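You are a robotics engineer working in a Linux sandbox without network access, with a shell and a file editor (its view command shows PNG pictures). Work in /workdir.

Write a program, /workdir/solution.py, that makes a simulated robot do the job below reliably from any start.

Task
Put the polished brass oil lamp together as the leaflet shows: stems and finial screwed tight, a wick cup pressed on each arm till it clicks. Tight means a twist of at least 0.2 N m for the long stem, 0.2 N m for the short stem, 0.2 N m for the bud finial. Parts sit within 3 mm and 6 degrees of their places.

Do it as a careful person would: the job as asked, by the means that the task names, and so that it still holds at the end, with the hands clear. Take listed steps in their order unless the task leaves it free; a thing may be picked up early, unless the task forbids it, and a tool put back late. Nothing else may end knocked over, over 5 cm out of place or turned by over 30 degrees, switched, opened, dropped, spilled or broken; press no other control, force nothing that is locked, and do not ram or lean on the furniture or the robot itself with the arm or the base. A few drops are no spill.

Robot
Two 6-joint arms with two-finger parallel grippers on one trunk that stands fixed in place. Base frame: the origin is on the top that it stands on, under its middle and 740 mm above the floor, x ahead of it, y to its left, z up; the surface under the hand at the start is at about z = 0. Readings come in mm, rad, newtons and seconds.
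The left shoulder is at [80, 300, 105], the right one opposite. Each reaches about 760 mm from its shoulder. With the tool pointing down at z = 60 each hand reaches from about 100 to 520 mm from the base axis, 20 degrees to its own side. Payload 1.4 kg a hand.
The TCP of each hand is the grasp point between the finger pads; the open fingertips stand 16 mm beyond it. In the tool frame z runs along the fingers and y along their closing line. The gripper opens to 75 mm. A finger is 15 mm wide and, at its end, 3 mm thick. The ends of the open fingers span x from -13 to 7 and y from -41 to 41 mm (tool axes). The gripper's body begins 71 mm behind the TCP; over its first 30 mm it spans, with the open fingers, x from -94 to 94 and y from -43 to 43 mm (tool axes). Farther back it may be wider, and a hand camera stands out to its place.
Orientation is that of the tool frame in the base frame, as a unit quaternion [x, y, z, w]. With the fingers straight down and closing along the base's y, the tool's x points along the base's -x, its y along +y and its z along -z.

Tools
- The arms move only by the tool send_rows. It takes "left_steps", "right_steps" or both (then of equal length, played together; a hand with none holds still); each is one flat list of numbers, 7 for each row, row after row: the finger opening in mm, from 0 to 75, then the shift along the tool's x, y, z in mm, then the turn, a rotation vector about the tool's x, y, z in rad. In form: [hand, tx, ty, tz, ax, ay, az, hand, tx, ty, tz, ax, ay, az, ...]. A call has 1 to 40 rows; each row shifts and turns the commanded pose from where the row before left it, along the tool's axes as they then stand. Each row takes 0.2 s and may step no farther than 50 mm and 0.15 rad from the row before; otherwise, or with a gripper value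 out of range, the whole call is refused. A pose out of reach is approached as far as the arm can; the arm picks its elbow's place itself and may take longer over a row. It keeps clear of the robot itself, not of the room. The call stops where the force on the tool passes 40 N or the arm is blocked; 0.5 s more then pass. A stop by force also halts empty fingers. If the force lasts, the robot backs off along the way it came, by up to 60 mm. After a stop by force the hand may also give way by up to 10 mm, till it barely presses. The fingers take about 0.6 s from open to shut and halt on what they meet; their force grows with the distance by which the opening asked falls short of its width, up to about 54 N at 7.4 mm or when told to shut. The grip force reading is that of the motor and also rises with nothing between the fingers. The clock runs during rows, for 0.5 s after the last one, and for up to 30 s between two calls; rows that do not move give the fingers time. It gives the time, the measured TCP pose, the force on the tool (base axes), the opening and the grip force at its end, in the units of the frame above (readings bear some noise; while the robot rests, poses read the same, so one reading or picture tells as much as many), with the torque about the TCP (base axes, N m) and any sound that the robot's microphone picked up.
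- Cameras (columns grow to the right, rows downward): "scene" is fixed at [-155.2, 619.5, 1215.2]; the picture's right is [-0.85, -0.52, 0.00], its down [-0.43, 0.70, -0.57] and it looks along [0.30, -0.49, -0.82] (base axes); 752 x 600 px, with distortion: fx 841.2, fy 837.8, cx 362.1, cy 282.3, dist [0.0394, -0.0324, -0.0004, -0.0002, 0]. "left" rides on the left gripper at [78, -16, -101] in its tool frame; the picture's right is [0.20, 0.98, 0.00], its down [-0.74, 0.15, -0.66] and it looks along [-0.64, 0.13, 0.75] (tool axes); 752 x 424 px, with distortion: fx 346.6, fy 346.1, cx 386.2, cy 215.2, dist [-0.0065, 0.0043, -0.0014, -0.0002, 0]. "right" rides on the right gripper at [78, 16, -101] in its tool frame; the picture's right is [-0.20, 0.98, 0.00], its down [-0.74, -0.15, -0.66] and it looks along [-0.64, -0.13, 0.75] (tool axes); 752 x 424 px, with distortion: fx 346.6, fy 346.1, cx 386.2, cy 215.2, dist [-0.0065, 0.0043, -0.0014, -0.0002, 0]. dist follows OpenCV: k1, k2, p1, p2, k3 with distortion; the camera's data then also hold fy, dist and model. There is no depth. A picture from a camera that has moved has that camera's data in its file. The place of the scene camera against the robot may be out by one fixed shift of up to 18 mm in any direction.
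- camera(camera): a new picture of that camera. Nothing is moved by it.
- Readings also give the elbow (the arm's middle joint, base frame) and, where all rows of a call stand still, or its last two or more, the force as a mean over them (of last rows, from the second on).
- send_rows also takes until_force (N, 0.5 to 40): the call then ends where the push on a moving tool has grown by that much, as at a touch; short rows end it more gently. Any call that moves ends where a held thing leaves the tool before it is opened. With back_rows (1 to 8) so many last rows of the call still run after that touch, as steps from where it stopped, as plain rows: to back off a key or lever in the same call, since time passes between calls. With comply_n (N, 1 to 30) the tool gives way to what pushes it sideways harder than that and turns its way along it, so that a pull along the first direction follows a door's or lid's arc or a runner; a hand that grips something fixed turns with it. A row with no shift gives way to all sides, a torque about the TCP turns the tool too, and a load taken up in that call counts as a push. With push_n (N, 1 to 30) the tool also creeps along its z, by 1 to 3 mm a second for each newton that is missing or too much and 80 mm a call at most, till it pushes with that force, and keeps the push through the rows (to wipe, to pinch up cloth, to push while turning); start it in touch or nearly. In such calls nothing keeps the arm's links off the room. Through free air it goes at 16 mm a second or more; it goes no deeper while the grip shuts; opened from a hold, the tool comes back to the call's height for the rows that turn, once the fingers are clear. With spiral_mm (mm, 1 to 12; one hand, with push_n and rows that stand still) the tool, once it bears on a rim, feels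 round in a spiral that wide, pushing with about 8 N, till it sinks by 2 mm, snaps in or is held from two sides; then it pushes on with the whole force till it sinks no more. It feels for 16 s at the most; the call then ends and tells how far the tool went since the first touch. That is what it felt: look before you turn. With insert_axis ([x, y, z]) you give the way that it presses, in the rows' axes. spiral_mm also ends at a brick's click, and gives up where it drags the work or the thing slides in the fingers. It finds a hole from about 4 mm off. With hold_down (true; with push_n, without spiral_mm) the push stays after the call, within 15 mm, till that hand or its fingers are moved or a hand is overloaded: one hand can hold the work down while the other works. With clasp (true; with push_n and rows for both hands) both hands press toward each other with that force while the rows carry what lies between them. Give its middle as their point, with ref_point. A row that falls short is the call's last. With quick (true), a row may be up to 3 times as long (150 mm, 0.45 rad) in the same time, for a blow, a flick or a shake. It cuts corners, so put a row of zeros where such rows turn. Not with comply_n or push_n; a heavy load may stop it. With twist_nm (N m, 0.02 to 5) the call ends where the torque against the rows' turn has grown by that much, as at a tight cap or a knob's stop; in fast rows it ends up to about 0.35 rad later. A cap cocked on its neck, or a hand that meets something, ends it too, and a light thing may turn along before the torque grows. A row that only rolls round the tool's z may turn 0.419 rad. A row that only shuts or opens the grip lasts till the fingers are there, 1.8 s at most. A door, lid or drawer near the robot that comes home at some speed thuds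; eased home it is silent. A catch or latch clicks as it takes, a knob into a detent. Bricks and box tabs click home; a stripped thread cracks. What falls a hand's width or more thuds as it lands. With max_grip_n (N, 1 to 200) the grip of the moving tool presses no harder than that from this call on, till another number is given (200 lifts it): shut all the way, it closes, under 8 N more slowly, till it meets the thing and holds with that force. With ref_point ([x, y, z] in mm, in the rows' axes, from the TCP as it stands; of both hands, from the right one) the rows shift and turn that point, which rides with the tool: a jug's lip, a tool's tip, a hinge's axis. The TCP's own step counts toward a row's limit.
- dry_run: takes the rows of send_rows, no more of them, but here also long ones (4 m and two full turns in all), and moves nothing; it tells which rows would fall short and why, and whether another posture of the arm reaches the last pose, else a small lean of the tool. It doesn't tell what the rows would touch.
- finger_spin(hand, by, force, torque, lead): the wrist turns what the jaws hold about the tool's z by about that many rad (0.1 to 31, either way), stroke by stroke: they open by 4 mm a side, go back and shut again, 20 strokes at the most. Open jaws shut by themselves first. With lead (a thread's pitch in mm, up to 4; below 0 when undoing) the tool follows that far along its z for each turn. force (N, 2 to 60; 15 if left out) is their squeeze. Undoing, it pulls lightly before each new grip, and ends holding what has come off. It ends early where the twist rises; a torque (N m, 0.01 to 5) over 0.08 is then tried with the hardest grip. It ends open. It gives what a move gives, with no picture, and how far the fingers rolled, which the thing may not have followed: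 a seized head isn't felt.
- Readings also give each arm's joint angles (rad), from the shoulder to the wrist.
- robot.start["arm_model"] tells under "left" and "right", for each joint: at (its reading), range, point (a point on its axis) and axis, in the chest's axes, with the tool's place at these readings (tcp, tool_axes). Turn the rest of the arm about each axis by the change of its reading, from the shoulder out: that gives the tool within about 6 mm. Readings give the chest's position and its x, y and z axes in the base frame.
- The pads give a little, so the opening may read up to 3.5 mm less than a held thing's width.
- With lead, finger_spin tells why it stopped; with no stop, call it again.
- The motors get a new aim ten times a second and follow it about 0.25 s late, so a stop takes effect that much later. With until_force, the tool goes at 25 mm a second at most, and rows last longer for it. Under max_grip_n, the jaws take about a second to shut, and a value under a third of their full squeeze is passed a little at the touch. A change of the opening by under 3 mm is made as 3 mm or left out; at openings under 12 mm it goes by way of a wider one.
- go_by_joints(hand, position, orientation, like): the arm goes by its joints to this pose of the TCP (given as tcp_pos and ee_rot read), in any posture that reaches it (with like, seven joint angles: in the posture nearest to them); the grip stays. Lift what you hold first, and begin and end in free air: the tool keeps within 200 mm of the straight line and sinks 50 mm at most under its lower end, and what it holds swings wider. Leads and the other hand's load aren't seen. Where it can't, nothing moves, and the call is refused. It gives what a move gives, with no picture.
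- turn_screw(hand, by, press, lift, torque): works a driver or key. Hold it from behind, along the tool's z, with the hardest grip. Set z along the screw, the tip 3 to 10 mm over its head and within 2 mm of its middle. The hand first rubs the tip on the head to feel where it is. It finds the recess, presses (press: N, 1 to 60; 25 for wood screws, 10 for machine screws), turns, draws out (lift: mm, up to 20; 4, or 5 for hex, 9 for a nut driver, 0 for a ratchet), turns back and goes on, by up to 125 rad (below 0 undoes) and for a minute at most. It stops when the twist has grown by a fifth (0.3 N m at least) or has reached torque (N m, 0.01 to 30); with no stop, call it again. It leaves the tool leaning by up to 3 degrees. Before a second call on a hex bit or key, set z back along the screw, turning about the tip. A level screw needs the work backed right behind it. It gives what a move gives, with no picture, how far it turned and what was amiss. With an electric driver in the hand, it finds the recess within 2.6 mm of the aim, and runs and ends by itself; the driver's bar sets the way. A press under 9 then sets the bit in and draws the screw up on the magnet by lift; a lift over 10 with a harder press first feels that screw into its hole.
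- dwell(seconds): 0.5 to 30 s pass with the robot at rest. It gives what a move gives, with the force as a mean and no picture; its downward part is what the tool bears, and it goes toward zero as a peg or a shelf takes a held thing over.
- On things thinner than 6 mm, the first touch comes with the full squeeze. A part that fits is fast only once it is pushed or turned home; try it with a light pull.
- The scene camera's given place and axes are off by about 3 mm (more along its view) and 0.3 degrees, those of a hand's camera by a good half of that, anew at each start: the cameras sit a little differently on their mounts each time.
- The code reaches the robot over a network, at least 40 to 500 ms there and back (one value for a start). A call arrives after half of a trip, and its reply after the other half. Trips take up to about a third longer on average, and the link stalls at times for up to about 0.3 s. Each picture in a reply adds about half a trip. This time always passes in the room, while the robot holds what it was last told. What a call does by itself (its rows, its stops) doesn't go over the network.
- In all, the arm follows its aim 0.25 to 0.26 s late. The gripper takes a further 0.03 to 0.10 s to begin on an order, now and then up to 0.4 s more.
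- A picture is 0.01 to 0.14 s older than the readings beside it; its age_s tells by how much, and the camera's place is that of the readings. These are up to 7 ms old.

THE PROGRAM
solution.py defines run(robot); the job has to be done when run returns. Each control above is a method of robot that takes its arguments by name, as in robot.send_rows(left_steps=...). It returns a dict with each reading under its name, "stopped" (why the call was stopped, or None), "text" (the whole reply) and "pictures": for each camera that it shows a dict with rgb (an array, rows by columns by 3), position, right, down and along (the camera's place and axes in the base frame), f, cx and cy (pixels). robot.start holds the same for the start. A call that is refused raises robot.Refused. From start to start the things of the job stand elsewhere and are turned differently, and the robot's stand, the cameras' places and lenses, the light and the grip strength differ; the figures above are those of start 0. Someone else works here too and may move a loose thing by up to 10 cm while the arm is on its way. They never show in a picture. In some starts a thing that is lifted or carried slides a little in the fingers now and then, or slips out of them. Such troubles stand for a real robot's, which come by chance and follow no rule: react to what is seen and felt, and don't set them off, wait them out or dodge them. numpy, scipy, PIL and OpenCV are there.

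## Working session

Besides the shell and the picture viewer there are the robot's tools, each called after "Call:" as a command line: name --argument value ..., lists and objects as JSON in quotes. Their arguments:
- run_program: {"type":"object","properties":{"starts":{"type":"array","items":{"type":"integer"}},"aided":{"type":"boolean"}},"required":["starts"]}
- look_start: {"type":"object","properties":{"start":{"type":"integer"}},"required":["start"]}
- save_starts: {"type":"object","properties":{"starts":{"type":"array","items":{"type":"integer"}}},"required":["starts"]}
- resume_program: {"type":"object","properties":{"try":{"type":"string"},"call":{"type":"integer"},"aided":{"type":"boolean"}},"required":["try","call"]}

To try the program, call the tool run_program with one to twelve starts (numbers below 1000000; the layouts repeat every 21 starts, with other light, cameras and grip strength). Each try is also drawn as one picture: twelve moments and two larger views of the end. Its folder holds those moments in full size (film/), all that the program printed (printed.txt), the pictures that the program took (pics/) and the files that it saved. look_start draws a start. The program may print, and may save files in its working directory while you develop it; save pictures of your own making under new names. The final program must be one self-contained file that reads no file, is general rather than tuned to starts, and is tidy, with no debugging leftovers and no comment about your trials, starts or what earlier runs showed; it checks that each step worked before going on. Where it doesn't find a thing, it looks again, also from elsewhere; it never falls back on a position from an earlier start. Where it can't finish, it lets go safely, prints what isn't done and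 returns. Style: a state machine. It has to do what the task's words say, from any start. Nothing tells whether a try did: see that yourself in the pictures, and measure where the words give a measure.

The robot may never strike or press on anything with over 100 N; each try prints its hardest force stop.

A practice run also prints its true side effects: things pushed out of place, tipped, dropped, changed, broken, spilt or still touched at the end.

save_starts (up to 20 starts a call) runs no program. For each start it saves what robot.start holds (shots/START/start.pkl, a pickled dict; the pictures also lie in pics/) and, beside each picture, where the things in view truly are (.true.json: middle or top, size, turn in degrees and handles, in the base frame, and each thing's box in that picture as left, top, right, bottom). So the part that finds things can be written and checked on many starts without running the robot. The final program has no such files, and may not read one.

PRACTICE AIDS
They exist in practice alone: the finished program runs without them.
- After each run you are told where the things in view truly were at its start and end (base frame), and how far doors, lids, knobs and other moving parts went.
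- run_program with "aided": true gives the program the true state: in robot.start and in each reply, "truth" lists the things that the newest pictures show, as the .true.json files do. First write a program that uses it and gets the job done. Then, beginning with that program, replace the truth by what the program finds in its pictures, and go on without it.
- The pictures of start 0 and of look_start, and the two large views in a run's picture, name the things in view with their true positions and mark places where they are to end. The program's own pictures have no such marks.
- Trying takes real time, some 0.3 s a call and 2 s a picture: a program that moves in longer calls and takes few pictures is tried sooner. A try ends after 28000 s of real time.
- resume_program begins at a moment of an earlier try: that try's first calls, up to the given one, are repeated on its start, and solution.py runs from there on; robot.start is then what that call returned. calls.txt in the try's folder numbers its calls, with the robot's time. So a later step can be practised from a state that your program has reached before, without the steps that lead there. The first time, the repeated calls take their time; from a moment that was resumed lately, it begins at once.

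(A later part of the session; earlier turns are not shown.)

```bash
cd /workdir; cat src/b_shapes.py src/d_vision.py
```

```text
# ------------------------------------------------------------------------------------------------------- parts

# Turned outlines as (radius, height), from the bottom up.
PROFILES = {
    "foot": [(74.7, 0), (74.9, 4.5), (65, 10), (57.6, 14.8), (44, 20.5), (19.1, 31.2), (21, 32), (21, 34.6),
             (3.7, 34.6), (3.7, 88.3), (2.7, 91)],
    "dish": [(40, 0), (50, 3), (58.1, 7.6), (58.1, 8.6), (11, 8.6), (12.2, 20.3)],
    "large": [(13.8, 0), (14, 0.9), (11.5, 3.5), (15.7, 6.5), (20, 11.5), (20.5, 12.7), (20.3, 15.2), (15.8, 20.9),
              (10.8, 24.7), (13.1, 28)],
    "long": [(14.8, 0), (14.8, 11.9), (8.9, 17.8), (10.9, 20.9), (9, 23.6), (8.9, 31.2), (13.4, 40.2), (13.5, 50.1),
             (3.6, 50.1), (3.6, 100), (2.4, 103)],
    "ring": [(15, 0), (15.1, 10.7), (11.5, 12.9), (12, 19), (13, 23.9)],
    "small": [(10.9, 0), (14, 3.9), (14.9, 9.8), (14.5, 14), (11.1, 19.9)],
    "short": [(13.8, 0), (13.8, 11.8), (7.8, 19.8), (9, 26.3), (12.8, 30.1), (12.8, 38.1), (3.6, 38.1), (3.6, 66.7),
              (2.5, 69.1)],
    "star": [(11, 0), (11, 17), (12, 21.5)],
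    "finial": [(13.8, 0), (13.8, 12.1), (6.4, 18.1), (11.2, 24.3), (12.6, 29.8), (11.4, 34.8), (4.5, 46.7), (0.9, 54)],
    "cup": [(11.4, 0), (11.4, 1.2), (5.5, 5), (13, 8.7), (16.6, 11.3), (17.8, 17.5), (18.8, 21.2)],
    "seat": [(5.5, 0), (8.8, 3.6), (6.9, 8.8), (9.2, 12.1), (9.5, 13.8), (2.9, 13.8), (2.8, 19.4), (2, 20.8)],
}
SPOKE = [(10.6, 5.1), (26.9, 10.4), (44.8, 4.2), (59.7, 5.7)]          # middle line of an arm of the ring
SPOKE_RADIUS = 3.0
ARM_LENGTH = 67.8                                       # from the ring's axis to a peg
# The bowl of the star dish as (mean radius, swing toward its points, height).
STAR_BOWL = [(22, 0, 0), (33, 0, 3.5), (39.6, 2.8, 11), (39.6, 2.8, 12)]


class Rest(namedtuple("Rest", "tilt height")):
    """A way to rest on the table, with the height of the part's origin."""

    @property
    def lying(self):
        return 0.1 < self.tilt < 3


def rest_of(kind, pose):
    return min(kind.rests, key=lambda rest: abs(rest.tilt - tilt_of(pose)))


def laid(pose, rest):
    """The pose nearest to the given one in which a part lies on the table in this way."""
    yaw = heading(pose[:3, 2] if rest.lying else np.cos(rest.tilt) * pose[:3, 0])
    return shift([*origin(pose)[:2], rest.height]) @ spin("z", yaw) @ spin("y", rest.tilt)


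def circle(radius, height, count):
    return towards(np.arange(count) * 2 * np.pi / count) * radius + height * Z


def turned(profile):
    """A turned body as a list of convex point sets."""
    profile = np.array(profile, float)
    count = 64 if profile[:, 0].max() > 30 else 28
    edges = np.diff(profile, axis=0)
    hollow = edges[:-1, 0] * edges[1:, 1] < edges[:-1, 1] * edges[1:, 0]
    cuts = [0, *(np.flatnonzero(hollow) + 1), len(profile) - 1]
    return [np.vstack([circle(r, h, count) for r, h in profile[a:b + 1]]) for a, b in zip(cuts, cuts[1:])]


def ring_arm():
    pieces = [piece + ARM_LENGTH * X for piece in turned(PROFILES["seat"])]
    for (x0, z0), (x1, z1) in zip(SPOKE, SPOKE[1:]):
        section = apply(spin("y", np.arctan2(x1 - x0, z1 - z0)), circle(SPOKE_RADIUS, 0, 12))
        pieces.append(np.vstack([section + (x0, 0, z0), section + (x1, 0, z1)]))
    return pieces


def star_point():
    pieces = []
    for first, last, count in ((-0.5, -0.25, 3), (-0.25, 0.25, 9), (0.25, 0.5, 3)):
        a = np.linspace(first, last, count) * FIFTH
        rims = [towards(a) * (r + swing * np.cos(5 * a))[:, None] + h * Z for r, swing, h in STAR_BOWL]
        pieces.append(np.vstack(rims + [-3 * X, STAR_BOWL[-1][2] * Z - 3 * X]))
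    return pieces


class Kind:
    """What is known of a part beforehand: its outline, rough cylinders (radius, bottom, top) and mass in kg."""

    def __init__(self, name, title, mass, balance, cylinders, fifth=()):
        self.name, self.title, self.mass, self.balance = name, title, mass, balance
        self.cylinders = np.array(cylinders, float)
        self.round = not fifth
        self.pieces = turned(PROFILES[name]) + [apply(spin("z", k * FIFTH), p) for k in range(5) for p in fifth]
        points = np.vstack(self.pieces)
        section = np.unique(np.c_[norm(points[:, :2]), points[:, 2]].round(1), axis=0)
        self.radius, self.height = section.max(0)
        self.size = max(2 * self.radius, self.height)
        self.screwed = name in ("long", "short", "finial")
        self.rests = self._rests(np.vstack([section, section * (-1, 1)]))
        self.usual_rest = self.rests[1 if self.screwed else 0]

    def _rests(self, section):
        """The sides of the hull that have the centre of mass above them."""
        hull = section[ConvexHull(section).vertices]
        rests = []
        for a, b in zip(hull, np.roll(hull, -1, 0)):
            along = unit(b - a)
            if along[1] >= 0 and 3.5 < ((0, self.balance) - a) @ along < norm(b - a) - 3.5:
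                rests.append(Rest(abs(heading(along)), a[0] * along[1] - a[1] * along[0]))
        if self.name in ("large", "small"):
            rests = [Rest(0, 0), Rest(np.pi / 2, self.radius)]
        if self.name == "cup":
            rests = [Rest(0, 0), Rest(58 * DEG, 9.4), Rest(np.pi / 2, 17.7), Rest(np.pi, self.height)]
        return sorted(rests)[:1 if self.name == "foot" else None]


KINDS = {kind.name: kind for kind in (
    Kind("foot", "lamp foot", 1.2, 10, [(75, 0, 12), (58, 12, 22), (36, 22, 35), (4, 35, 92)]),
    Kind("dish", "drip dish", 0.22, 5, [(58, 0, 9), (12, 9, 20)]),
    Kind("large", "large bead", 0.25, 14, [(20, 0, 28)]),
    Kind("long", "long stem", 0.28, 27, [(15, 0, 50), (4, 50, 103)]),
    Kind("ring", "five-armed ring", 0.33, 9, [(78, 0, 21), (13, 14, 24)], ring_arm()),
    Kind("small", "small bead", 0.15, 10, [(15, 0, 20)]),
    Kind("short", "short stem", 0.18, 21, [(14, 0, 38), (4, 38, 70)]),
    Kind("star", "star dish", 0.15, 7, [(42, 0, 12), (12, 12, 22)], star_point()),
    Kind("finial", "bud finial", 0.16, 20, [(14, 0, 40), (8, 40, 54)]),
    Kind("cup", "wick cup", 0.1, 12, [(11, 0, 7), (18.5, 7, 22)]),
)}


# ------------------------------------------------------------------------------------------------------ vision

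class Fit(namedtuple("Fit", "score shown count centre twist information pull")):
    """score: share of the visible outline that lies on an edge; shown and count: share and number of the outline's
    points that are visible; twist, information and pull describe the part's shift and turn against the camera,
    about the point centre."""

    @property
    def good(self):
        return self.score > 0.55 and (self.shown > 0.12 or self.count > 50)


NO_FIT = Fit(0.0, 0.0, 0, None, None, None, None)


def sample(image, pixels):
    flat = np.ascontiguousarray(pixels, np.float32).reshape(len(pixels), -1, 2)
    values = cv2.remap(image, flat, None, cv2.INTER_LINEAR, borderMode=cv2.BORDER_REPLICATE)
    return values.reshape(pixels.shape[:-1] + image.shape[2:])


def disc(radius):
    return cv2.getStructuringElement(cv2.MORPH_ELLIPSE, (2 * int(radius) + 1,) * 2)


def grown(mask, radius):
    return cv2.dilate(mask.astype(np.uint8), disc(radius)) > 0


def shrunk(mask, radius):
    return cv2.erode(mask.astype(np.uint8), disc(radius)) > 0


def filled(polygons, shape):
    mask = np.zeros(shape, np.uint8)
    for polygon in polygons:
        cv2.fillConvexPoly(mask, np.round(polygon * 16).astype(np.int32), 255, cv2.LINE_8, 4)
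    return mask


def moved_by(T, fit):
    return shift(fit.twist[:3]) @ about(fit.centre, turn(fit.twist[3:])) @ T


class Picture:
    """An undistorted picture, with what is brass and what is table in it, and what of the robot is in the way."""

    def __init__(self, data, camera, hands):
        self.camera, self.hands = camera, hands
        self.focal, self.middle = np.array([data["f"], data.get("fy", data["f"])]), np.array([data["cx"], data["cy"]])
        self.shape = data["rgb"].shape[:2]
        lens = np.array([[self.focal[0], 0, self.middle[0]], [0, self.focal[1], self.middle[1]], [0, 0, 1]])
        maps = cv2.initUndistortRectifyMap(lens, np.array(data.get("dist", np.zeros(5)), float), None, lens,
                                           self.shape[::-1], cv2.CV_32FC1)
        self.rgb = cv2.remap(data["rgb"].astype(np.float32), *maps, cv2.INTER_CUBIC,
                             borderMode=cv2.BORDER_REPLICATE).clip(0, 255)
        red, green, blue = cv2.split(cv2.GaussianBlur(self.rgb, (0, 0), 0.7))
        gold = (green - blue) / (green + blue + 6)
        self.brass = np.clip((gold - 0.17) / 0.22, 0, 1) * (red > 0.95 * green)
        self.brass[(green > 235) & (green > blue + 38)] = 1
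        gleam = (green > 190) & (cv2.morphologyEx(green, cv2.MORPH_TOPHAT, np.ones((13, 13))) > 20)
        self.brass[gleam & grown(self.brass > 0.8, 5)] = 1
        self.redness = (red - green) / (red + green + 6)
        self.table = (self.redness > 0.115) & (gold < 0.2)

    def pixels(self, points):
        return self._project(apply(inverse(self.camera.pose), points))

    def _project(self, local):
        return local[..., :2] / np.maximum(local[..., 2:], 1e-3) * self.focal + self.middle

    def inside(self, pixels, border=3):
        return ((pixels >= border) & (pixels < np.array(self.shape[::-1]) - 1 - border)).all(-1)

    def at_height(self, pixel, height):
        """The point that a pixel shows if it lies at this height."""
        eye = self.camera.pose
        ray = eye[:3, :3] @ np.r_[(pixel - self.middle) / self.focal, 1]
        return origin(eye) + ray * (height - eye[2, 3]) / min(ray[2], -1e-3)

    def detail(self, point):
        """Pixels for a millimetre at a point."""
        return self.focal[0] / max(norm(point - origin(self.camera.pose)), 60)

    def hidden(self, points, slack=1.5):
        """Which points lie outside the picture or behind the robot."""
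        eye = origin(self.camera.pose)
        rays = points - eye
        nearest = eye + rays * np.clip(-rays[:, :2] @ eye[:2] / (norm(rays[:, :2]) ** 2 + 1e-9), 0, 1)[:, None]
        hidden = ~self.inside(self.pixels(points)) | (norm(nearest[:, :2]) < STAND[2, 2]) & (nearest[:, 2] < STAND[2, 4])
        for hand in self.hands:
            own = hand.camera is self.camera
            to_tool = inverse(hand.pose)
            start, ends = apply(to_tool, eye), apply(to_tool, points)
            for planes in hand_solids(hand.opening):
                room = (slack if own else 2 * slack) - planes[:, :3] @ start - planes[:, 3]
                rate = (ends - start) @ planes[:, :3].T + 1e-9
                enter = np.where(rate < 0, room / rate, 0).max(1, initial=0)
                hidden |= enter < np.where(rate > 0, room / rate, 1).min(1, initial=1)
            if not own:
                centres, radii = link_balls(forward(hand.joints)[1])
                balls = hand_balls(hand.side, hand.opening)
                balls = balls[balls[:, 2] < -100]
                centres = np.vstack([apply(hand.parent.pose, centres), apply(hand.pose, balls[:, :3])]) - eye
                along = np.clip(unit(rays) @ centres.T, 0, norm(rays)[:, None])
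                gaps = norm(unit(rays)[:, None] * along[..., None] - centres)
                hidden |= (gaps < np.r_[radii, balls[:, 3]]).any(1)
        return hidden

    def hulls(self, kind, pose):
        """For each convex piece the corners of its outline: in the part's frame and as pixels."""
        to_camera = inverse(self.camera.pose) @ pose
        found = []
        for piece in kind.pieces:
            local = piece @ to_camera[:3, :3].T + to_camera[:3, 3]
            ahead = local[:, 2] > 12
            if ahead.sum() >= 4:
                pixels = self._project(local[ahead])
                corners = cv2.convexHull(pixels.astype(np.float32), returnPoints=False)[:, 0]
                found.append((piece[ahead][corners], pixels[corners]))
        return found

    def cover(self, parts):
        return filled([pixels for part in parts for _, pixels in self.hulls(part.kind, part.pose)], self.shape)

    def outline(self, kind, pose):
        """Points of a part's outline in the world, and the outward direction of each in the picture."""
        hulls = self.hulls(kind, pose)
        step = np.clip(1.3 * self.detail(origin(pose)), 1.5, 4)
        points, normals = [np.zeros((0, 3))], [np.zeros((0, 2))]
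        for corners, pixels in hulls:
            sides = np.roll(pixels, -1, 0) - pixels
            ends = np.cumsum(norm(sides))
            at = np.arange(step / 2, ends[-1], max(step, ends[-1] / 400))
            side = np.searchsorted(ends, at)
            back = ((ends[side] - at) / norm(sides[side]))[:, None]
            points.append(corners[side] * back + np.roll(corners, -1, 0)[side] * (1 - back))
            normals.append(unit(sides[side, ::-1] * (1, -1)))
        points, normals = apply(pose, np.vstack(points)), np.vstack(normals)
        if len(points):
            beside = self.pixels(points) + 2.2 * normals
            outer = (sample(filled([pixels for _, pixels in hulls], self.shape), beside) < 100) | ~self.inside(beside, 0)
            points, normals = points[outer], normals[outer]
        return points, normals

    def edges(self, pixels, normals, reach):
        """How far along each normal the brass ends; nan where it doesn't within reach."""
        steps = np.arange(-np.ceil(reach) - 1.5, np.ceil(reach) + 1.6, 0.5)
        brass = sample(self.brass, pixels[:, None] + steps[:, None] * normals[:, None])
        drop = (brass[:, :-6] + brass[:, 2:-4] - brass[:, 4:-2] - brass[:, 6:]) / 2
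        best = (drop * (1 - 0.3 * (steps[3:-3] / reach) ** 2)).argmax(1)
        offsets = steps[3:-3][best]
        for _ in range(2):
            across = (offsets[:, None] + np.linspace(-2, 2, 9))[..., None]
            colours = np.sqrt(sample(self.rgb, pixels[:, None] + across * normals[:, None]) + 4)
            change = colours[:, 0] - colours[:, -1]
            share = np.einsum("nkc,nc->nk", colours - colours[:, -1:], change) / (norm(change)[:, None] ** 2 + 1e-3)
            offsets = offsets + np.clip(0.65 * (share.clip(0, 1).sum(1) - 4.5), -0.7, 0.7)
        return np.where(drop[np.arange(len(best)), best] > 0.25, offsets, np.nan)

    def _slopes(self, points, centre):
        """How the pixels of points follow a shift and a turn about centre."""
        eye = self.camera.pose
        local = apply(inverse(eye), points)
        rows = eye[:3, :2].T - local[:, :2, None] / local[:, 2:, None] * eye[:3, 2]
        rows = rows * self.focal[:, None] / local[:, 2:, None]
        return np.concatenate([rows, np.cross((points - centre)[:, None], rows)], -1)

    def _best_shift(self, pixels, normals, spread, tolerance):
        """The shift of a whole outline, likely under the covariance spread, that puts it best on the edges."""
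        span = [np.arange(-np.ceil(s), np.ceil(s) + 1) * tolerance for s in 3.5 * np.sqrt(np.diag(spread)) / tolerance]
        shifts = np.stack(grid(*span), -1)
        some = slice(None, None, 1 + len(pixels) // 100)
        at, across = pixels[some] + shifts[:, None], tolerance * normals[some]
        contrast = (sample(self.brass, at - across) - sample(self.brass, at + across)).mean(1)
        return shifts[np.argmax(contrast - 0.01 * (shifts @ np.linalg.inv(spread) * shifts).sum(1))]

    def fit(self, kind, pose, cov, others=None):
        """Fits a part's outline, given the covariance of its pose against the camera and what others cover."""
        centre = apply(pose, kind.height / 2 * Z)
        detail = self.detail(centre)
        points, normals = self.outline(kind, pose)
        if len(points) < 12:
            return NO_FIT
        shown = ~self.hidden(points)
        if others is not None:
            shown &= sample(others, self.pixels(points) + 2.5 * normals) == 0
        if shown.sum() < 12:
            return NO_FIT
        points, normals = points[shown], normals[shown]

        slopes = self._slopes(points, centre)
        common = slopes.mean(0)
        spread = common @ cov @ common.T + np.eye(2)
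        bending = np.einsum("ni,nij->nj", normals, slopes - common)
        reach = np.clip(2.5 * np.sqrt((bending @ cov * bending).sum(1).mean()), 2.5, 25)
        tolerance = max(1.5, reach / 3, np.sqrt(spread.max()) / 10)
        twist = cov @ common.T @ np.linalg.solve(spread, self._best_shift(self.pixels(points), normals, spread, tolerance))

        noise = np.hypot(0.4, 0.15 * detail)
        for reach in np.r_[np.geomspace(reach + tolerance, 2.5, 4), 2.5]:
            now = apply(shift(twist[:3]) @ about(centre, turn(twist[3:])), points)
            visible = ~self.hidden(now)
            offsets = self.edges(self.pixels(now), normals, reach)
            found = np.isfinite(offsets) & visible
            rows = np.einsum("ni,nij->nj", normals[found], self._slopes(now[found], centre + twist[:3]))
            wanted = offsets[found] + rows @ twist
            for width in (reach, reach / 2, max(2 * noise, reach / 4)):
                weights = 0.2 / max(noise, width / 3) ** 2 / (1 + ((wanted - rows @ twist) / width) ** 2) ** 2
                information, pull = rows.T * weights @ rows, rows.T * weights @ wanted
                twist = cov @ np.linalg.solve(np.eye(6) + information @ cov, pull)
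        if visible.sum() < 12:
            return NO_FIT
        score = (np.abs(wanted - rows @ twist) < 3 * noise).sum() / visible.sum()

        sight = centre - origin(self.camera.pose)
        floor = np.diag([(0.1 + 0.2 / detail) ** 2] * 3 + [0.004 ** 2] * 3)
        floor[:3, :3] += np.outer(sight, sight) * ((0.15 + 0.4 / detail) / (2 * kind.radius)) ** 2
        damping = np.linalg.inv(np.eye(6) + information @ floor)
        return Fit(score, shown.mean() * visible.mean(), visible.sum(), centre, twist, damping @ information, damping @ pull)

    def marks(self, kind, pose):
        """From -1 to 1: whether the end of a part that faces the camera shows its dark hole or its pale wick."""
        facing = unit(origin(self.camera.pose) - origin(pose)) @ pose[:3, 2]
        wick = kind.name == "cup" and facing > 0
        points = apply(pose, circle(2, 17 if wick else kind.height * (facing > 0), 6))
        if abs(facing) < 0.35 or facing > 0 and (kind.screwed or kind.name == "foot") or self.hidden(points).any():
            return 0.4 * (kind.screwed or kind.name == "foot")
        around = sample(self.rgb, self.pixels(points.mean(0) + circle(8.5, 0, 8) @ pose[:3, :3].T))
        _, green, blue = sample(self.rgb, self.pixels(points)).T
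        if wick:
            return np.clip((np.median(blue / (green + 5)) - 0.62) / 0.12, -1, 1)
        return np.clip((0.68 - green.min() / (np.median(around[:, 1]) + 1)) / 0.2, -1, 1)

    def recognise(self, blob, others, kinds, dropped):
        """The part on the table that explains a blob of brass best, as (quality, kind, pose, shown). Only the
        kinds that have been dropped are likely to lie in an unusual way."""
        rows, columns = np.nonzero(blob)
        middle = np.array([columns.mean(), rows.mean()])
        half = 1.1 * max(np.ptp(rows), np.ptp(columns)) + 8
        zoom = 48 / half
        window = np.stack(np.meshgrid(np.arange(96), np.arange(96)), -1) / zoom + middle - half
        free = others == 0
        mine, brass, table = (sample(m.astype(np.float32), window)
                              for m in (blob, blob | (self.brass > 0.5) & free, self.table & ~blob & free))
        guesses = []
        for kind in kinds:
            for rest in kind.rests:
                for yaw in np.arange(24) * 15 * DEG if rest.lying else [0] if kind.round else np.arange(12) * 6 * DEG:
                    pose = shift(rest.height * Z) @ spin("z", yaw) @ spin("y", rest.tilt)
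                    balance = apply(pose, kind.balance * Z)
                    place = self.at_height(middle, balance[2])
                    if not 0.6 < kind.size * self.detail(place) / (half - 8) < 3.5 - 1.5 * (not rest.lying):
                        break
                    pose = shift(place - balance) @ pose
                    shape = filled([(p - middle + half) * zoom for _, p in self.hulls(kind, pose)], (96, 96))
                    left, top, width, height = cv2.boundingRect(shape)
                    if not width:
                        continue
                    shape = cv2.GaussianBlur(shape, (3, 3), 0)[top:top + height, left:left + width] / np.float32(255)
                    own, both, wrong = (cv2.matchTemplate(m, shape ** 2, cv2.TM_CCORR) for m in (mine, brass, table))
                    unseen = (shape ** 2).sum() - both - wrong
                    _, overlap, _, at = cv2.minMaxLoc(both / (both + mine.sum() - own + wrong + 0.2 * unseen))
                    found = self.at_height(middle + (np.array(at) - (left, top)) / zoom, balance[2])
                    pose = shift(found - place) @ pose
                    odd = 0 if rest is kind.usual_rest else 0.01 if kind in dropped else 0.13
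                    guesses.append((overlap - odd, overlap, odd, (kind, rest), pose))
        best, tried = (0.0, None, None, 0.0), Counter()
        for _, overlap, odd, (kind, rest), pose in sorted(guesses, key=lambda guess: -guess[0]):
            tried[kind, rest] += 1
            if overlap < 0.3 or len(tried) > 7 or tried[kind, rest] > (4 if kind in dropped else 2) or odd > 1.1 - best[0]:
                continue
            for wide in (1.0, 0.4):
                fit = self.fit(kind, pose, np.diag([4 * wide, 4 * wide, 2, 0.02, 0.02, 0.12 * wide]) ** 2, others)
                if fit.score > 0:
                    pose = moved_by(pose, fit)
            quality = (fit.score + np.sqrt(overlap)) / 2 + 0.1 * self.marks(kind, pose) - odd
            if quality > best[0]:
                best = (quality, kind, pose, fit.shown)
        return best
```

```bash
cd /workdir; cat src/e_world.py; cat src/c_robot.py | sed -n 95,231p
```

```text
LEAFLET_WIDTH, LEAFLET_DEPTH, LEAFLET_HEIGHT, LEAFLET_LEAN = 420.0, 193.0, 265.0, 0.577


def resting_sigma(pose, across, yaw):
    """Uncertainty of a part on the table, given that of its place and its direction."""
    if 0.1 < tilt_of(pose) < 3:
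        return [across, across, 0.7, 0.015, 0.015, yaw]
    return [across, across, 0.25, 0.002, 0.002, yaw]


class World:
    """What the cameras have shown so far."""

    def __init__(self, robot):
        self.robot = robot
        self.belief = Belief()
        self.hands = {side: Hand(self.belief, side) for side in SIDES}
        self.scene_camera = None
        self.parts = []
        self.foot = None
        self.leads = []                 # places of brass that has not been recognised
        self.bad_poses = []             # tool poses at which something has gone wrong
        self.dropped = set()            # kinds of which one has fallen
        self.leaflet, self.leaflet_pixel, self.leaflet_evidence = None, None, -1.0
        self.scene_table = False        # where the scene camera has shown the table
        self.table_axes = np.eye(2)
        self.table_corners = (STAND[:, None, :2] + circle(60, 0, 8)[:, :2]).reshape(-1, 2)
        self.last_scene = None
        self.unseen = np.zeros((0, 3))  # places on the table that a search has still to look at

    def loose(self, kind=None):
        return [part for part in self.parts if not part.parent and part is not self.foot and kind in (None, part.kind)]

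    def sure_parts(self):
        return [part for part in self.parts if part.sure]

    def lamp(self, name=None):
        """The foot and what is on it."""
        return [part for part in self.parts if (part is self.foot or isinstance(part.parent, Part)) and name in (None, part.kind.name)]

    def forget(self, part):
        self.parts.remove(part)
        self.belief.remove(part)

    def spread(self, frame, against, point):
        """Jacobian and covariance of one frame's pose against another, about a point."""
        jacobian = frame.jacobian(point) - against.jacobian(point)
        return jacobian, jacobian @ self.belief.cov @ jacobian.T

    def take_picture(self, name):
        data = self.robot.camera(camera=name)["pictures"][name]
        if name == "scene" and not self.scene_camera:
            pose = shift(data["position"])
            pose[:3, :3] = Rotation.from_matrix(np.c_[data["right"], data["down"], data["along"]]).as_matrix()
            self.scene_camera = Frame(self.belief, None, pose, [10, 10, 10, 0.006, 0.006, 0.006])
        picture = Picture(data, self.scene_camera if name == "scene" else self.hands[name].camera, list(self.hands.values()))
        if name == "scene":
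            self.last_scene = picture
        self._find_table(picture)
        return picture

    def look(self, name):
        """Takes a picture and brings everything up to date. Returns the parts that were found in it."""
        picture = self.take_picture(name)
        seen = self._track(picture) + self._discover(picture)
        if len(self.unseen):
            self.unseen = self.unseen[[not self._in_view(picture, place, 0.85, cover)
                                       for cover in [picture.cover(self.lamp())] for place in self.unseen]]
        return seen

    def _in_view(self, picture, place, detail, cover):
        around = place + circle(25, 0, 6)
        return (picture.detail(place) > detail and self._steep(picture, place) and picture.inside(picture.pixels(place))
                and not picture.hidden(around).any() and not sample(cover, picture.pixels(around)).all())

    def _measure(self, picture, part, new=False):
        jacobian, cov = self.spread(part, picture.camera, part.centre)
        fit = picture.fit(part.kind, part.pose, 2 * cov, picture.cover(other for other in self.parts if other is not part))
        if fit.good:
            if new:
                part.loosen([60, 60, 0, 0, 0, 0])
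            surprise = fit.twist @ np.linalg.pinv(cov, 1e-12) @ fit.twist
            trust = min(1.0, 12 / (6 + surprise))
            self.belief.update(jacobian, trust * fit.information, trust * fit.pull)
        return fit

    def _track(self, picture):
        def prominence(part):
            rim = apply(part.pose, circle(part.kind.radius, part.kind.height / 2, 8))
            return part.kind.size * picture.detail(part.centre) * (0.1 + np.mean(~picture.hidden(rim)))

        seen = []
        for part in sorted(self.sure_parts(), key=prominence, reverse=True):
            detail = picture.detail(part.centre)
            if detail * part.kind.size < 10 or detail < 0.6 and picture.camera is not self.scene_camera:
                continue
            fit = self._measure(picture, part)
            if fit.good:
                seen.append(part)
            elif not part.parent and fit.score < 0.5 and fit.shown > 0.3:
                area = picture.cover([part]) > 0
                gone = area.any() and picture.table[area].mean() > 0.4
                if part is self.foot:
                    part.loosen(gone * np.array([35, 35, 0, 0, 0, 0.3]))
                elif gone or fit.shown > 0.7 and detail > 1.1 and self._steep(picture, part.centre):
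                    self.forget(part)
                    self.leads.append(part.centre)
        return seen

    @staticmethod
    def _steep(picture, point):
        return unit(origin(picture.camera.pose) - point)[2] > 0.33

    def _blobs(self, picture):
        """Patches of brass on the table that no known part explains, the largest first, with their places."""
        brass = (picture.brass > 0.5) & ~grown(picture.cover(self.parts), 3)
        count, labels, stats, middles = cv2.connectedComponentsWithStats(shrunk(grown(brass, 1), 1).astype(np.uint8))
        for label in 1 + np.argsort(-stats[1:, cv2.CC_STAT_AREA]):
            place = picture.at_height(middles[label], 10)
            reach = min(norm(place - origin(hand.parent.pose)) for hand in self.hands.values())
            if (stats[label, cv2.CC_STAT_AREA] > 170 * picture.detail(place) ** 2 and reach < 770
                    and self.from_edge(place) > -150 and self._steep(picture, place)):
                blob = labels == label
                if picture.table[grown(blob, 4) & ~grown(blob, 2)].mean() > 0.3:
                    borders = cv2.findContours(blob.astype(np.uint8), cv2.RETR_EXTERNAL, cv2.CHAIN_APPROX_NONE)[0]
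                    yield cv2.drawContours(blob.astype(np.uint8), borders, -1, 1, -1) > 0, place

    def _discover(self, picture):
        """Recognises the brass that no sure part explains. Guesses are dropped where this picture shows more."""
        cover = picture.cover(self.sure_parts())
        self.leads = [lead for lead in self.leads if not self._in_view(picture, lead, 0.9, cover)]
        for part in self.loose():
            if not part.sure and self._in_view(picture, part.centre, min(1.1 * part.detail, 1.05), cover):
                self.forget(part)
        found = []
        for blob, place in self._blobs(picture):
            others = picture.cover(self.parts)
            if others[blob].mean() > 128:
                continue
            fitted = Counter(part.kind.name for part in self.parts if part.parent or part is self.foot)
            kinds = [kind for name, kind in KINDS.items() if fitted[name] < (5 if name == "cup" else 1)]
            quality, kind, pose, shown = picture.recognise(blob, others, kinds, self.dropped)
            likely = quality > 0.72 and shown > 0.4
            sure = (quality > 0.82 and shown > (0.6 if kind.size > 110 or quality > 0.97 else 0.85)
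                    and picture.detail(place) * kind.size > (48 if 50 < kind.size < 110 else 38))
            if sure or likely and self._vacant(place, 0):
                found.append(self._add(picture, kind, pose, sure))
            elif self._vacant(place, 10) and all(norm(place - lead) > 40 for lead in self.leads):
                self.leads.append(place)
        return [part for part in found if part in self.parts]

    def _vacant(self, place, margin):
        return all(norm((place - part.centre)[:2]) > part.kind.size / 2 + margin for part in self.parts if not part.parent)

    def _add(self, picture, kind, pose, sure):
        part = Part(self.belief, kind, laid(pose, rest_of(kind, pose)), resting_sigma(pose, 8, 0.1))
        part.sure, part.detail = sure, picture.detail(part.centre)
        for other in self.loose():
            twin = sure and other.kind is kind and kind.name != "cup"
            overlap = 0.8 * min(kind.radius, other.kind.radius) if other.sure else kind.radius + 8
            if twin or norm((other.centre - part.centre)[:2]) < overlap:
                self.forget(other)
                self.leads.append(other.centre)
        self.parts.append(part)
        self.leads = [lead for lead in self.leads if self._vacant(lead, 10)]
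        if sure:
            self._measure(picture, part, new=True)
            if kind.name == "foot":
                self.foot = part
        return part

    def _find_table(self, picture):
        """The table is taken to be a rectangle round all that was seen of it, turned to follow its edges."""
        places = np.stack(np.meshgrid(np.arange(-600, 1400, 10), np.arange(-1200, 1200, 10), [0]), -1)[:, :, 0]
        pixels, from_scene = picture.pixels(places), picture.camera is self.scene_camera
        redness = sample(picture.redness * picture.table, pixels) * picture.inside(pixels)
        redness *= from_scene or unit(origin(picture.camera.pose) - places)[..., 2] > 0.68
        if not redness.any():
            return
        table = grown(shrunk(redness > 0.6 * np.percentile(redness[redness > 0], 80), 3), 3)
        _, labels, stats, _ = cv2.connectedComponentsWithStats(table.astype(np.uint8))
        table &= stats[labels, cv2.CC_STAT_AREA] > (300 if from_scene else 80)
        points = np.vstack([places[table][:, :2], self.table_corners])
        self.table_corners = points[ConvexHull(points).vertices]
        if from_scene:
            self.scene_table |= table & picture.inside(pixels, 25)

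            def on_edges(axes):
                along, ends = places[self.scene_table][:, :2] @ axes, self.table_corners @ axes
                return ((along < ends.min(0) + 25) | (along > ends.max(0) - 25)).sum()

            self.table_axes = max(spin("z", np.arange(-45, 45) * DEG)[:, :2, :2], key=on_edges)

    def from_edge(self, points):
        """How far points are inside the edge of the table."""
        along, ends = points[..., :2] @ self.table_axes, self.table_corners @ self.table_axes
        return np.minimum(along - ends.min(0), ends.max(0) - along).min(-1)

    def find_leaflet(self):
        """Searches the last scene picture for the leaflet, and keeps the best find of all pictures."""
        def best(candidates, count):
            poses = spin("z", candidates[:, 0] * DEG) @ shift(candidates[:, [1, 2, 0]] * (1, 1, 0))
            evidence = np.concatenate([self._leaflet_evidence(poses[i:i + 800]) for i in range(0, len(poses), 800)])
            order = np.argsort(-evidence)[:count]
            return candidates[order], poses[order[0]], evidence[order[0]]

        candidates = best(np.stack(grid(np.arange(-70, 71, 5), np.arange(380, 760, 14), np.arange(-560, 561, 40)), -1), 40)[0]
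        for step in (1, 1, 0.5, 0.25):
            around = np.stack(grid([-2.5, 0, 2.5], [-12, -5, 0, 5, 12], [-20, 0, 20]), -1) * step
            candidates, pose, evidence = best((candidates[:, None] + around).reshape(-1, 3), 20)
        if evidence > self.leaflet_evidence:
            self.leaflet, self.leaflet_evidence = pose, evidence
            self.leaflet_pixel = self.last_scene.pixels(origin(pose))

    def leaflet_pose(self):
        """The middle of the leaflet's lower edge, with x pointing into it."""
        return shift(self.last_scene.at_height(self.leaflet_pixel, 0) - origin(self.leaflet)) @ self.leaflet

    def _leaflet_evidence(self, poses):
        """How well the leaflet's pale, leaning sheet at each pose stands out in the last scene picture."""
        picture = self.last_scene
        across, up = np.linspace(-1, 1, 11) * (LEAFLET_WIDTH / 2 - 15), np.linspace(20, LEAFLET_HEIGHT - 20, 4)
        border = np.array([(0, y, 0, 0, -1) for y in across] + [(LEAFLET_HEIGHT, y, 1, 0, 1) for y in across[::2]]
                          + [(z, side * LEAFLET_WIDTH / 2, 1, side, 0) for z in up for side in (-1, 1)])
        z, y, free, out_y, out_z = border.T
        edge, outward = np.c_[LEAFLET_LEAN * z, y, z], 11 * np.c_[LEAFLET_LEAN * out_z, out_y, out_z]
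        shown = ~picture.hidden(apply(poses, edge).reshape(-1, 3)).reshape(len(poses), -1)
        inner, outer = (picture.pixels(apply(poses, edge + sign * outward)) for sign in (-1, 1))
        pale = np.log(cv2.morphologyEx(picture.rgb[..., 2], cv2.MORPH_CLOSE, np.ones((5, 5))) + 10)
        step = np.clip((sample(pale, inner) - sample(pale, outer)) / 0.2, -0.3, 1)
        table = picture.table.astype(np.float32)
        return (shown * step * (1 - sample(table, inner)) * np.maximum(free, sample(table, outer))).mean(1)


    at = np.r_[np.linspace(0.2, 2, LINK_BALLS - 3), 2.5, 2.7, 3]
    centres = np.maximum(0, 1 - np.abs(at[:, None] - np.arange(4))) @ joints
    outward = unit(np.cross(joints[..., 3:, :] - joints[..., 2:3, :], np.cross(Z, joints[..., :1, :])))
    centres[..., -2:, :] += outward * [[30], [70]]
    return centres, np.interp(at, [0, 0.8, 1.2, 1.6, 2.5, 3], [42, 42, 58, 45, 40, 42])


# ------------------------------------------------------------------------------------------------------ filter

class Belief:
    """Kalman filter over the errors of a tree of frames."""

    def __init__(self):
        self.frames = []
        self.cov = np.zeros((0, 0))

    def add(self, frame, count):
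        frame.index = len(self.cov) + np.arange(count)
        self.cov = np.pad(self.cov, (0, count))
        self.frames.append(frame)

    def remove(self, frame):
        self.cov = np.delete(np.delete(self.cov, frame.index, 0), frame.index, 1)
        self.frames.remove(frame)
        for other in self.frames:
            other.index = other.index - len(frame.index) * (other.index > frame.index[0])

    def blur(self, index, sigma, keep=1.0):
        """Scales some of the errors by keep and adds new, independent ones."""
        self.cov[index] *= np.reshape(keep, (-1, 1))
        self.cov[:, index] *= keep
        self.cov[index, index] += np.square(sigma)

    def update(self, jacobian, information, pull):
        """Takes in a measurement of jacobian @ errors, given in information form."""
        cross = self.cov @ jacobian.T
        gain = cross @ np.linalg.inv(np.eye(len(pull)) + information @ jacobian @ cross)
        self.cov -= gain @ information @ cross.T
        self.cov = (self.cov + self.cov.T) / 2
        errors = gain @ pull
        for frame in self.frames:
            frame.correct(errors[frame.index])


class Frame:
    """A pose in a parent frame. Its errors are a shift and a turn along the parent's axes."""

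    def __init__(self, belief, parent, local, sigma):
        self.belief = belief
        belief.add(self, len(sigma))
        self.put(parent, local, sigma)

    def put(self, parent, local, sigma):
        self.parent, self.local = parent, local
        self.belief.blur(self.index, sigma, 0.0)

    def loosen(self, sigma):
        self.belief.blur(self.index, sigma)

    def correct(self, error):
        self.local = shift(error[:3]) @ about(origin(self.local), turn(error[3:])) @ self.local

    @property
    def pose(self):
        return self.parent.pose @ self.local if self.parent else self.local

    def own_jacobian(self, point):
        jacobian = np.eye(6)
        jacobian[:3, 3:] = np.cross(np.eye(3), point - origin(self.local)).T
        return jacobian

    def jacobian(self, point):
        """How all errors shift a point that rides on this frame and turn the frame, in world axes."""
        if self.parent:
            jacobian, above = self.parent.jacobian(point), self.parent.pose
        else:
            jacobian, above = np.zeros((6, len(self.belief.cov))), np.eye(4)
        jacobian[:, self.index] = np.kron(np.eye(2), above[:3, :3]) @ self.own_jacobian(apply(inverse(above), point))
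        return jacobian


class Hand(Frame):
    """The true tool frame. Each joint is off its reading by an offset, a give under load, play, and a remainder
    that changes as the arm moves."""

    SIGMA = np.array([[12, 12, 12, 45, 45, 40],
                      [0, 1, 1, 2, 2, 2],
                      [0, 0, 0, 3, 3, 2],
                      [1.5, 1, 1, 2, 2, 2]]) / 1000

    def __init__(self, belief, side):
        self.side = side
        self.errors = np.zeros((4, 6))
        self.read, self.terms, self.opening, self.mass = np.zeros(6), np.ones((4, 6)), 75.0, 0.0
        base = Frame(belief, None, shift([60, 300 * SIDES[side], 0]), [10, 10, 6, 0.008, 0.02, 0.002])
        super().__init__(belief, base, np.eye(4), self.SIGMA.ravel())
        self.camera = Frame(belief, self, CAMERA_MOUNTS[side], [1.5] * 3 + [0.005] * 3)

    def terms_at(self, q):
        torque = own_weight(q) + joint_torques(q, origin(forward(q)[0]), -9.81 * self.mass * Z)
        return np.array([np.ones(6), torque, np.tanh(torque / 0.05), np.ones(6)])

    def follow(self, read, opening):
        """Takes in new readings."""
        keep = np.exp(-norm(read - self.read) / 0.5)
        self.belief.blur(self.index[-6:], self.SIGMA[-1] * np.sqrt(1 - keep ** 2), keep)
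        self.errors[-1] *= keep
        self.read, self.opening, self.terms = read, opening, self.terms_at(read)
        self.local = forward(self.joints)[0]

    @property
    def joints(self):
        return self.read + (self.errors * self.terms).sum(0)

    def correct(self, error):
        self.errors += error.reshape(-1, 6)
        self.local = forward(self.joints)[0]

    def own_jacobian(self, point):
        pivots, axes = joint_axes(self.joints)
        per_joint = np.c_[np.cross(axes, point - pivots), axes].T
        return np.hstack([per_joint * term for term in self.terms])


class Part(Frame):
    """A brass part: on the table (no parent), in a hand or on the lamp. It is sure once it was seen from near."""

    def __init__(self, belief, kind, local, sigma):
        super().__init__(belief, None, local, sigma)
        self.kind, self.sure, self.detail = kind, False, 0.0
        self.fast = False               # screwed tight or clicked home

    @property
    def centre(self):
        return apply(self.pose, self.kind.height / 2 * Z)
```

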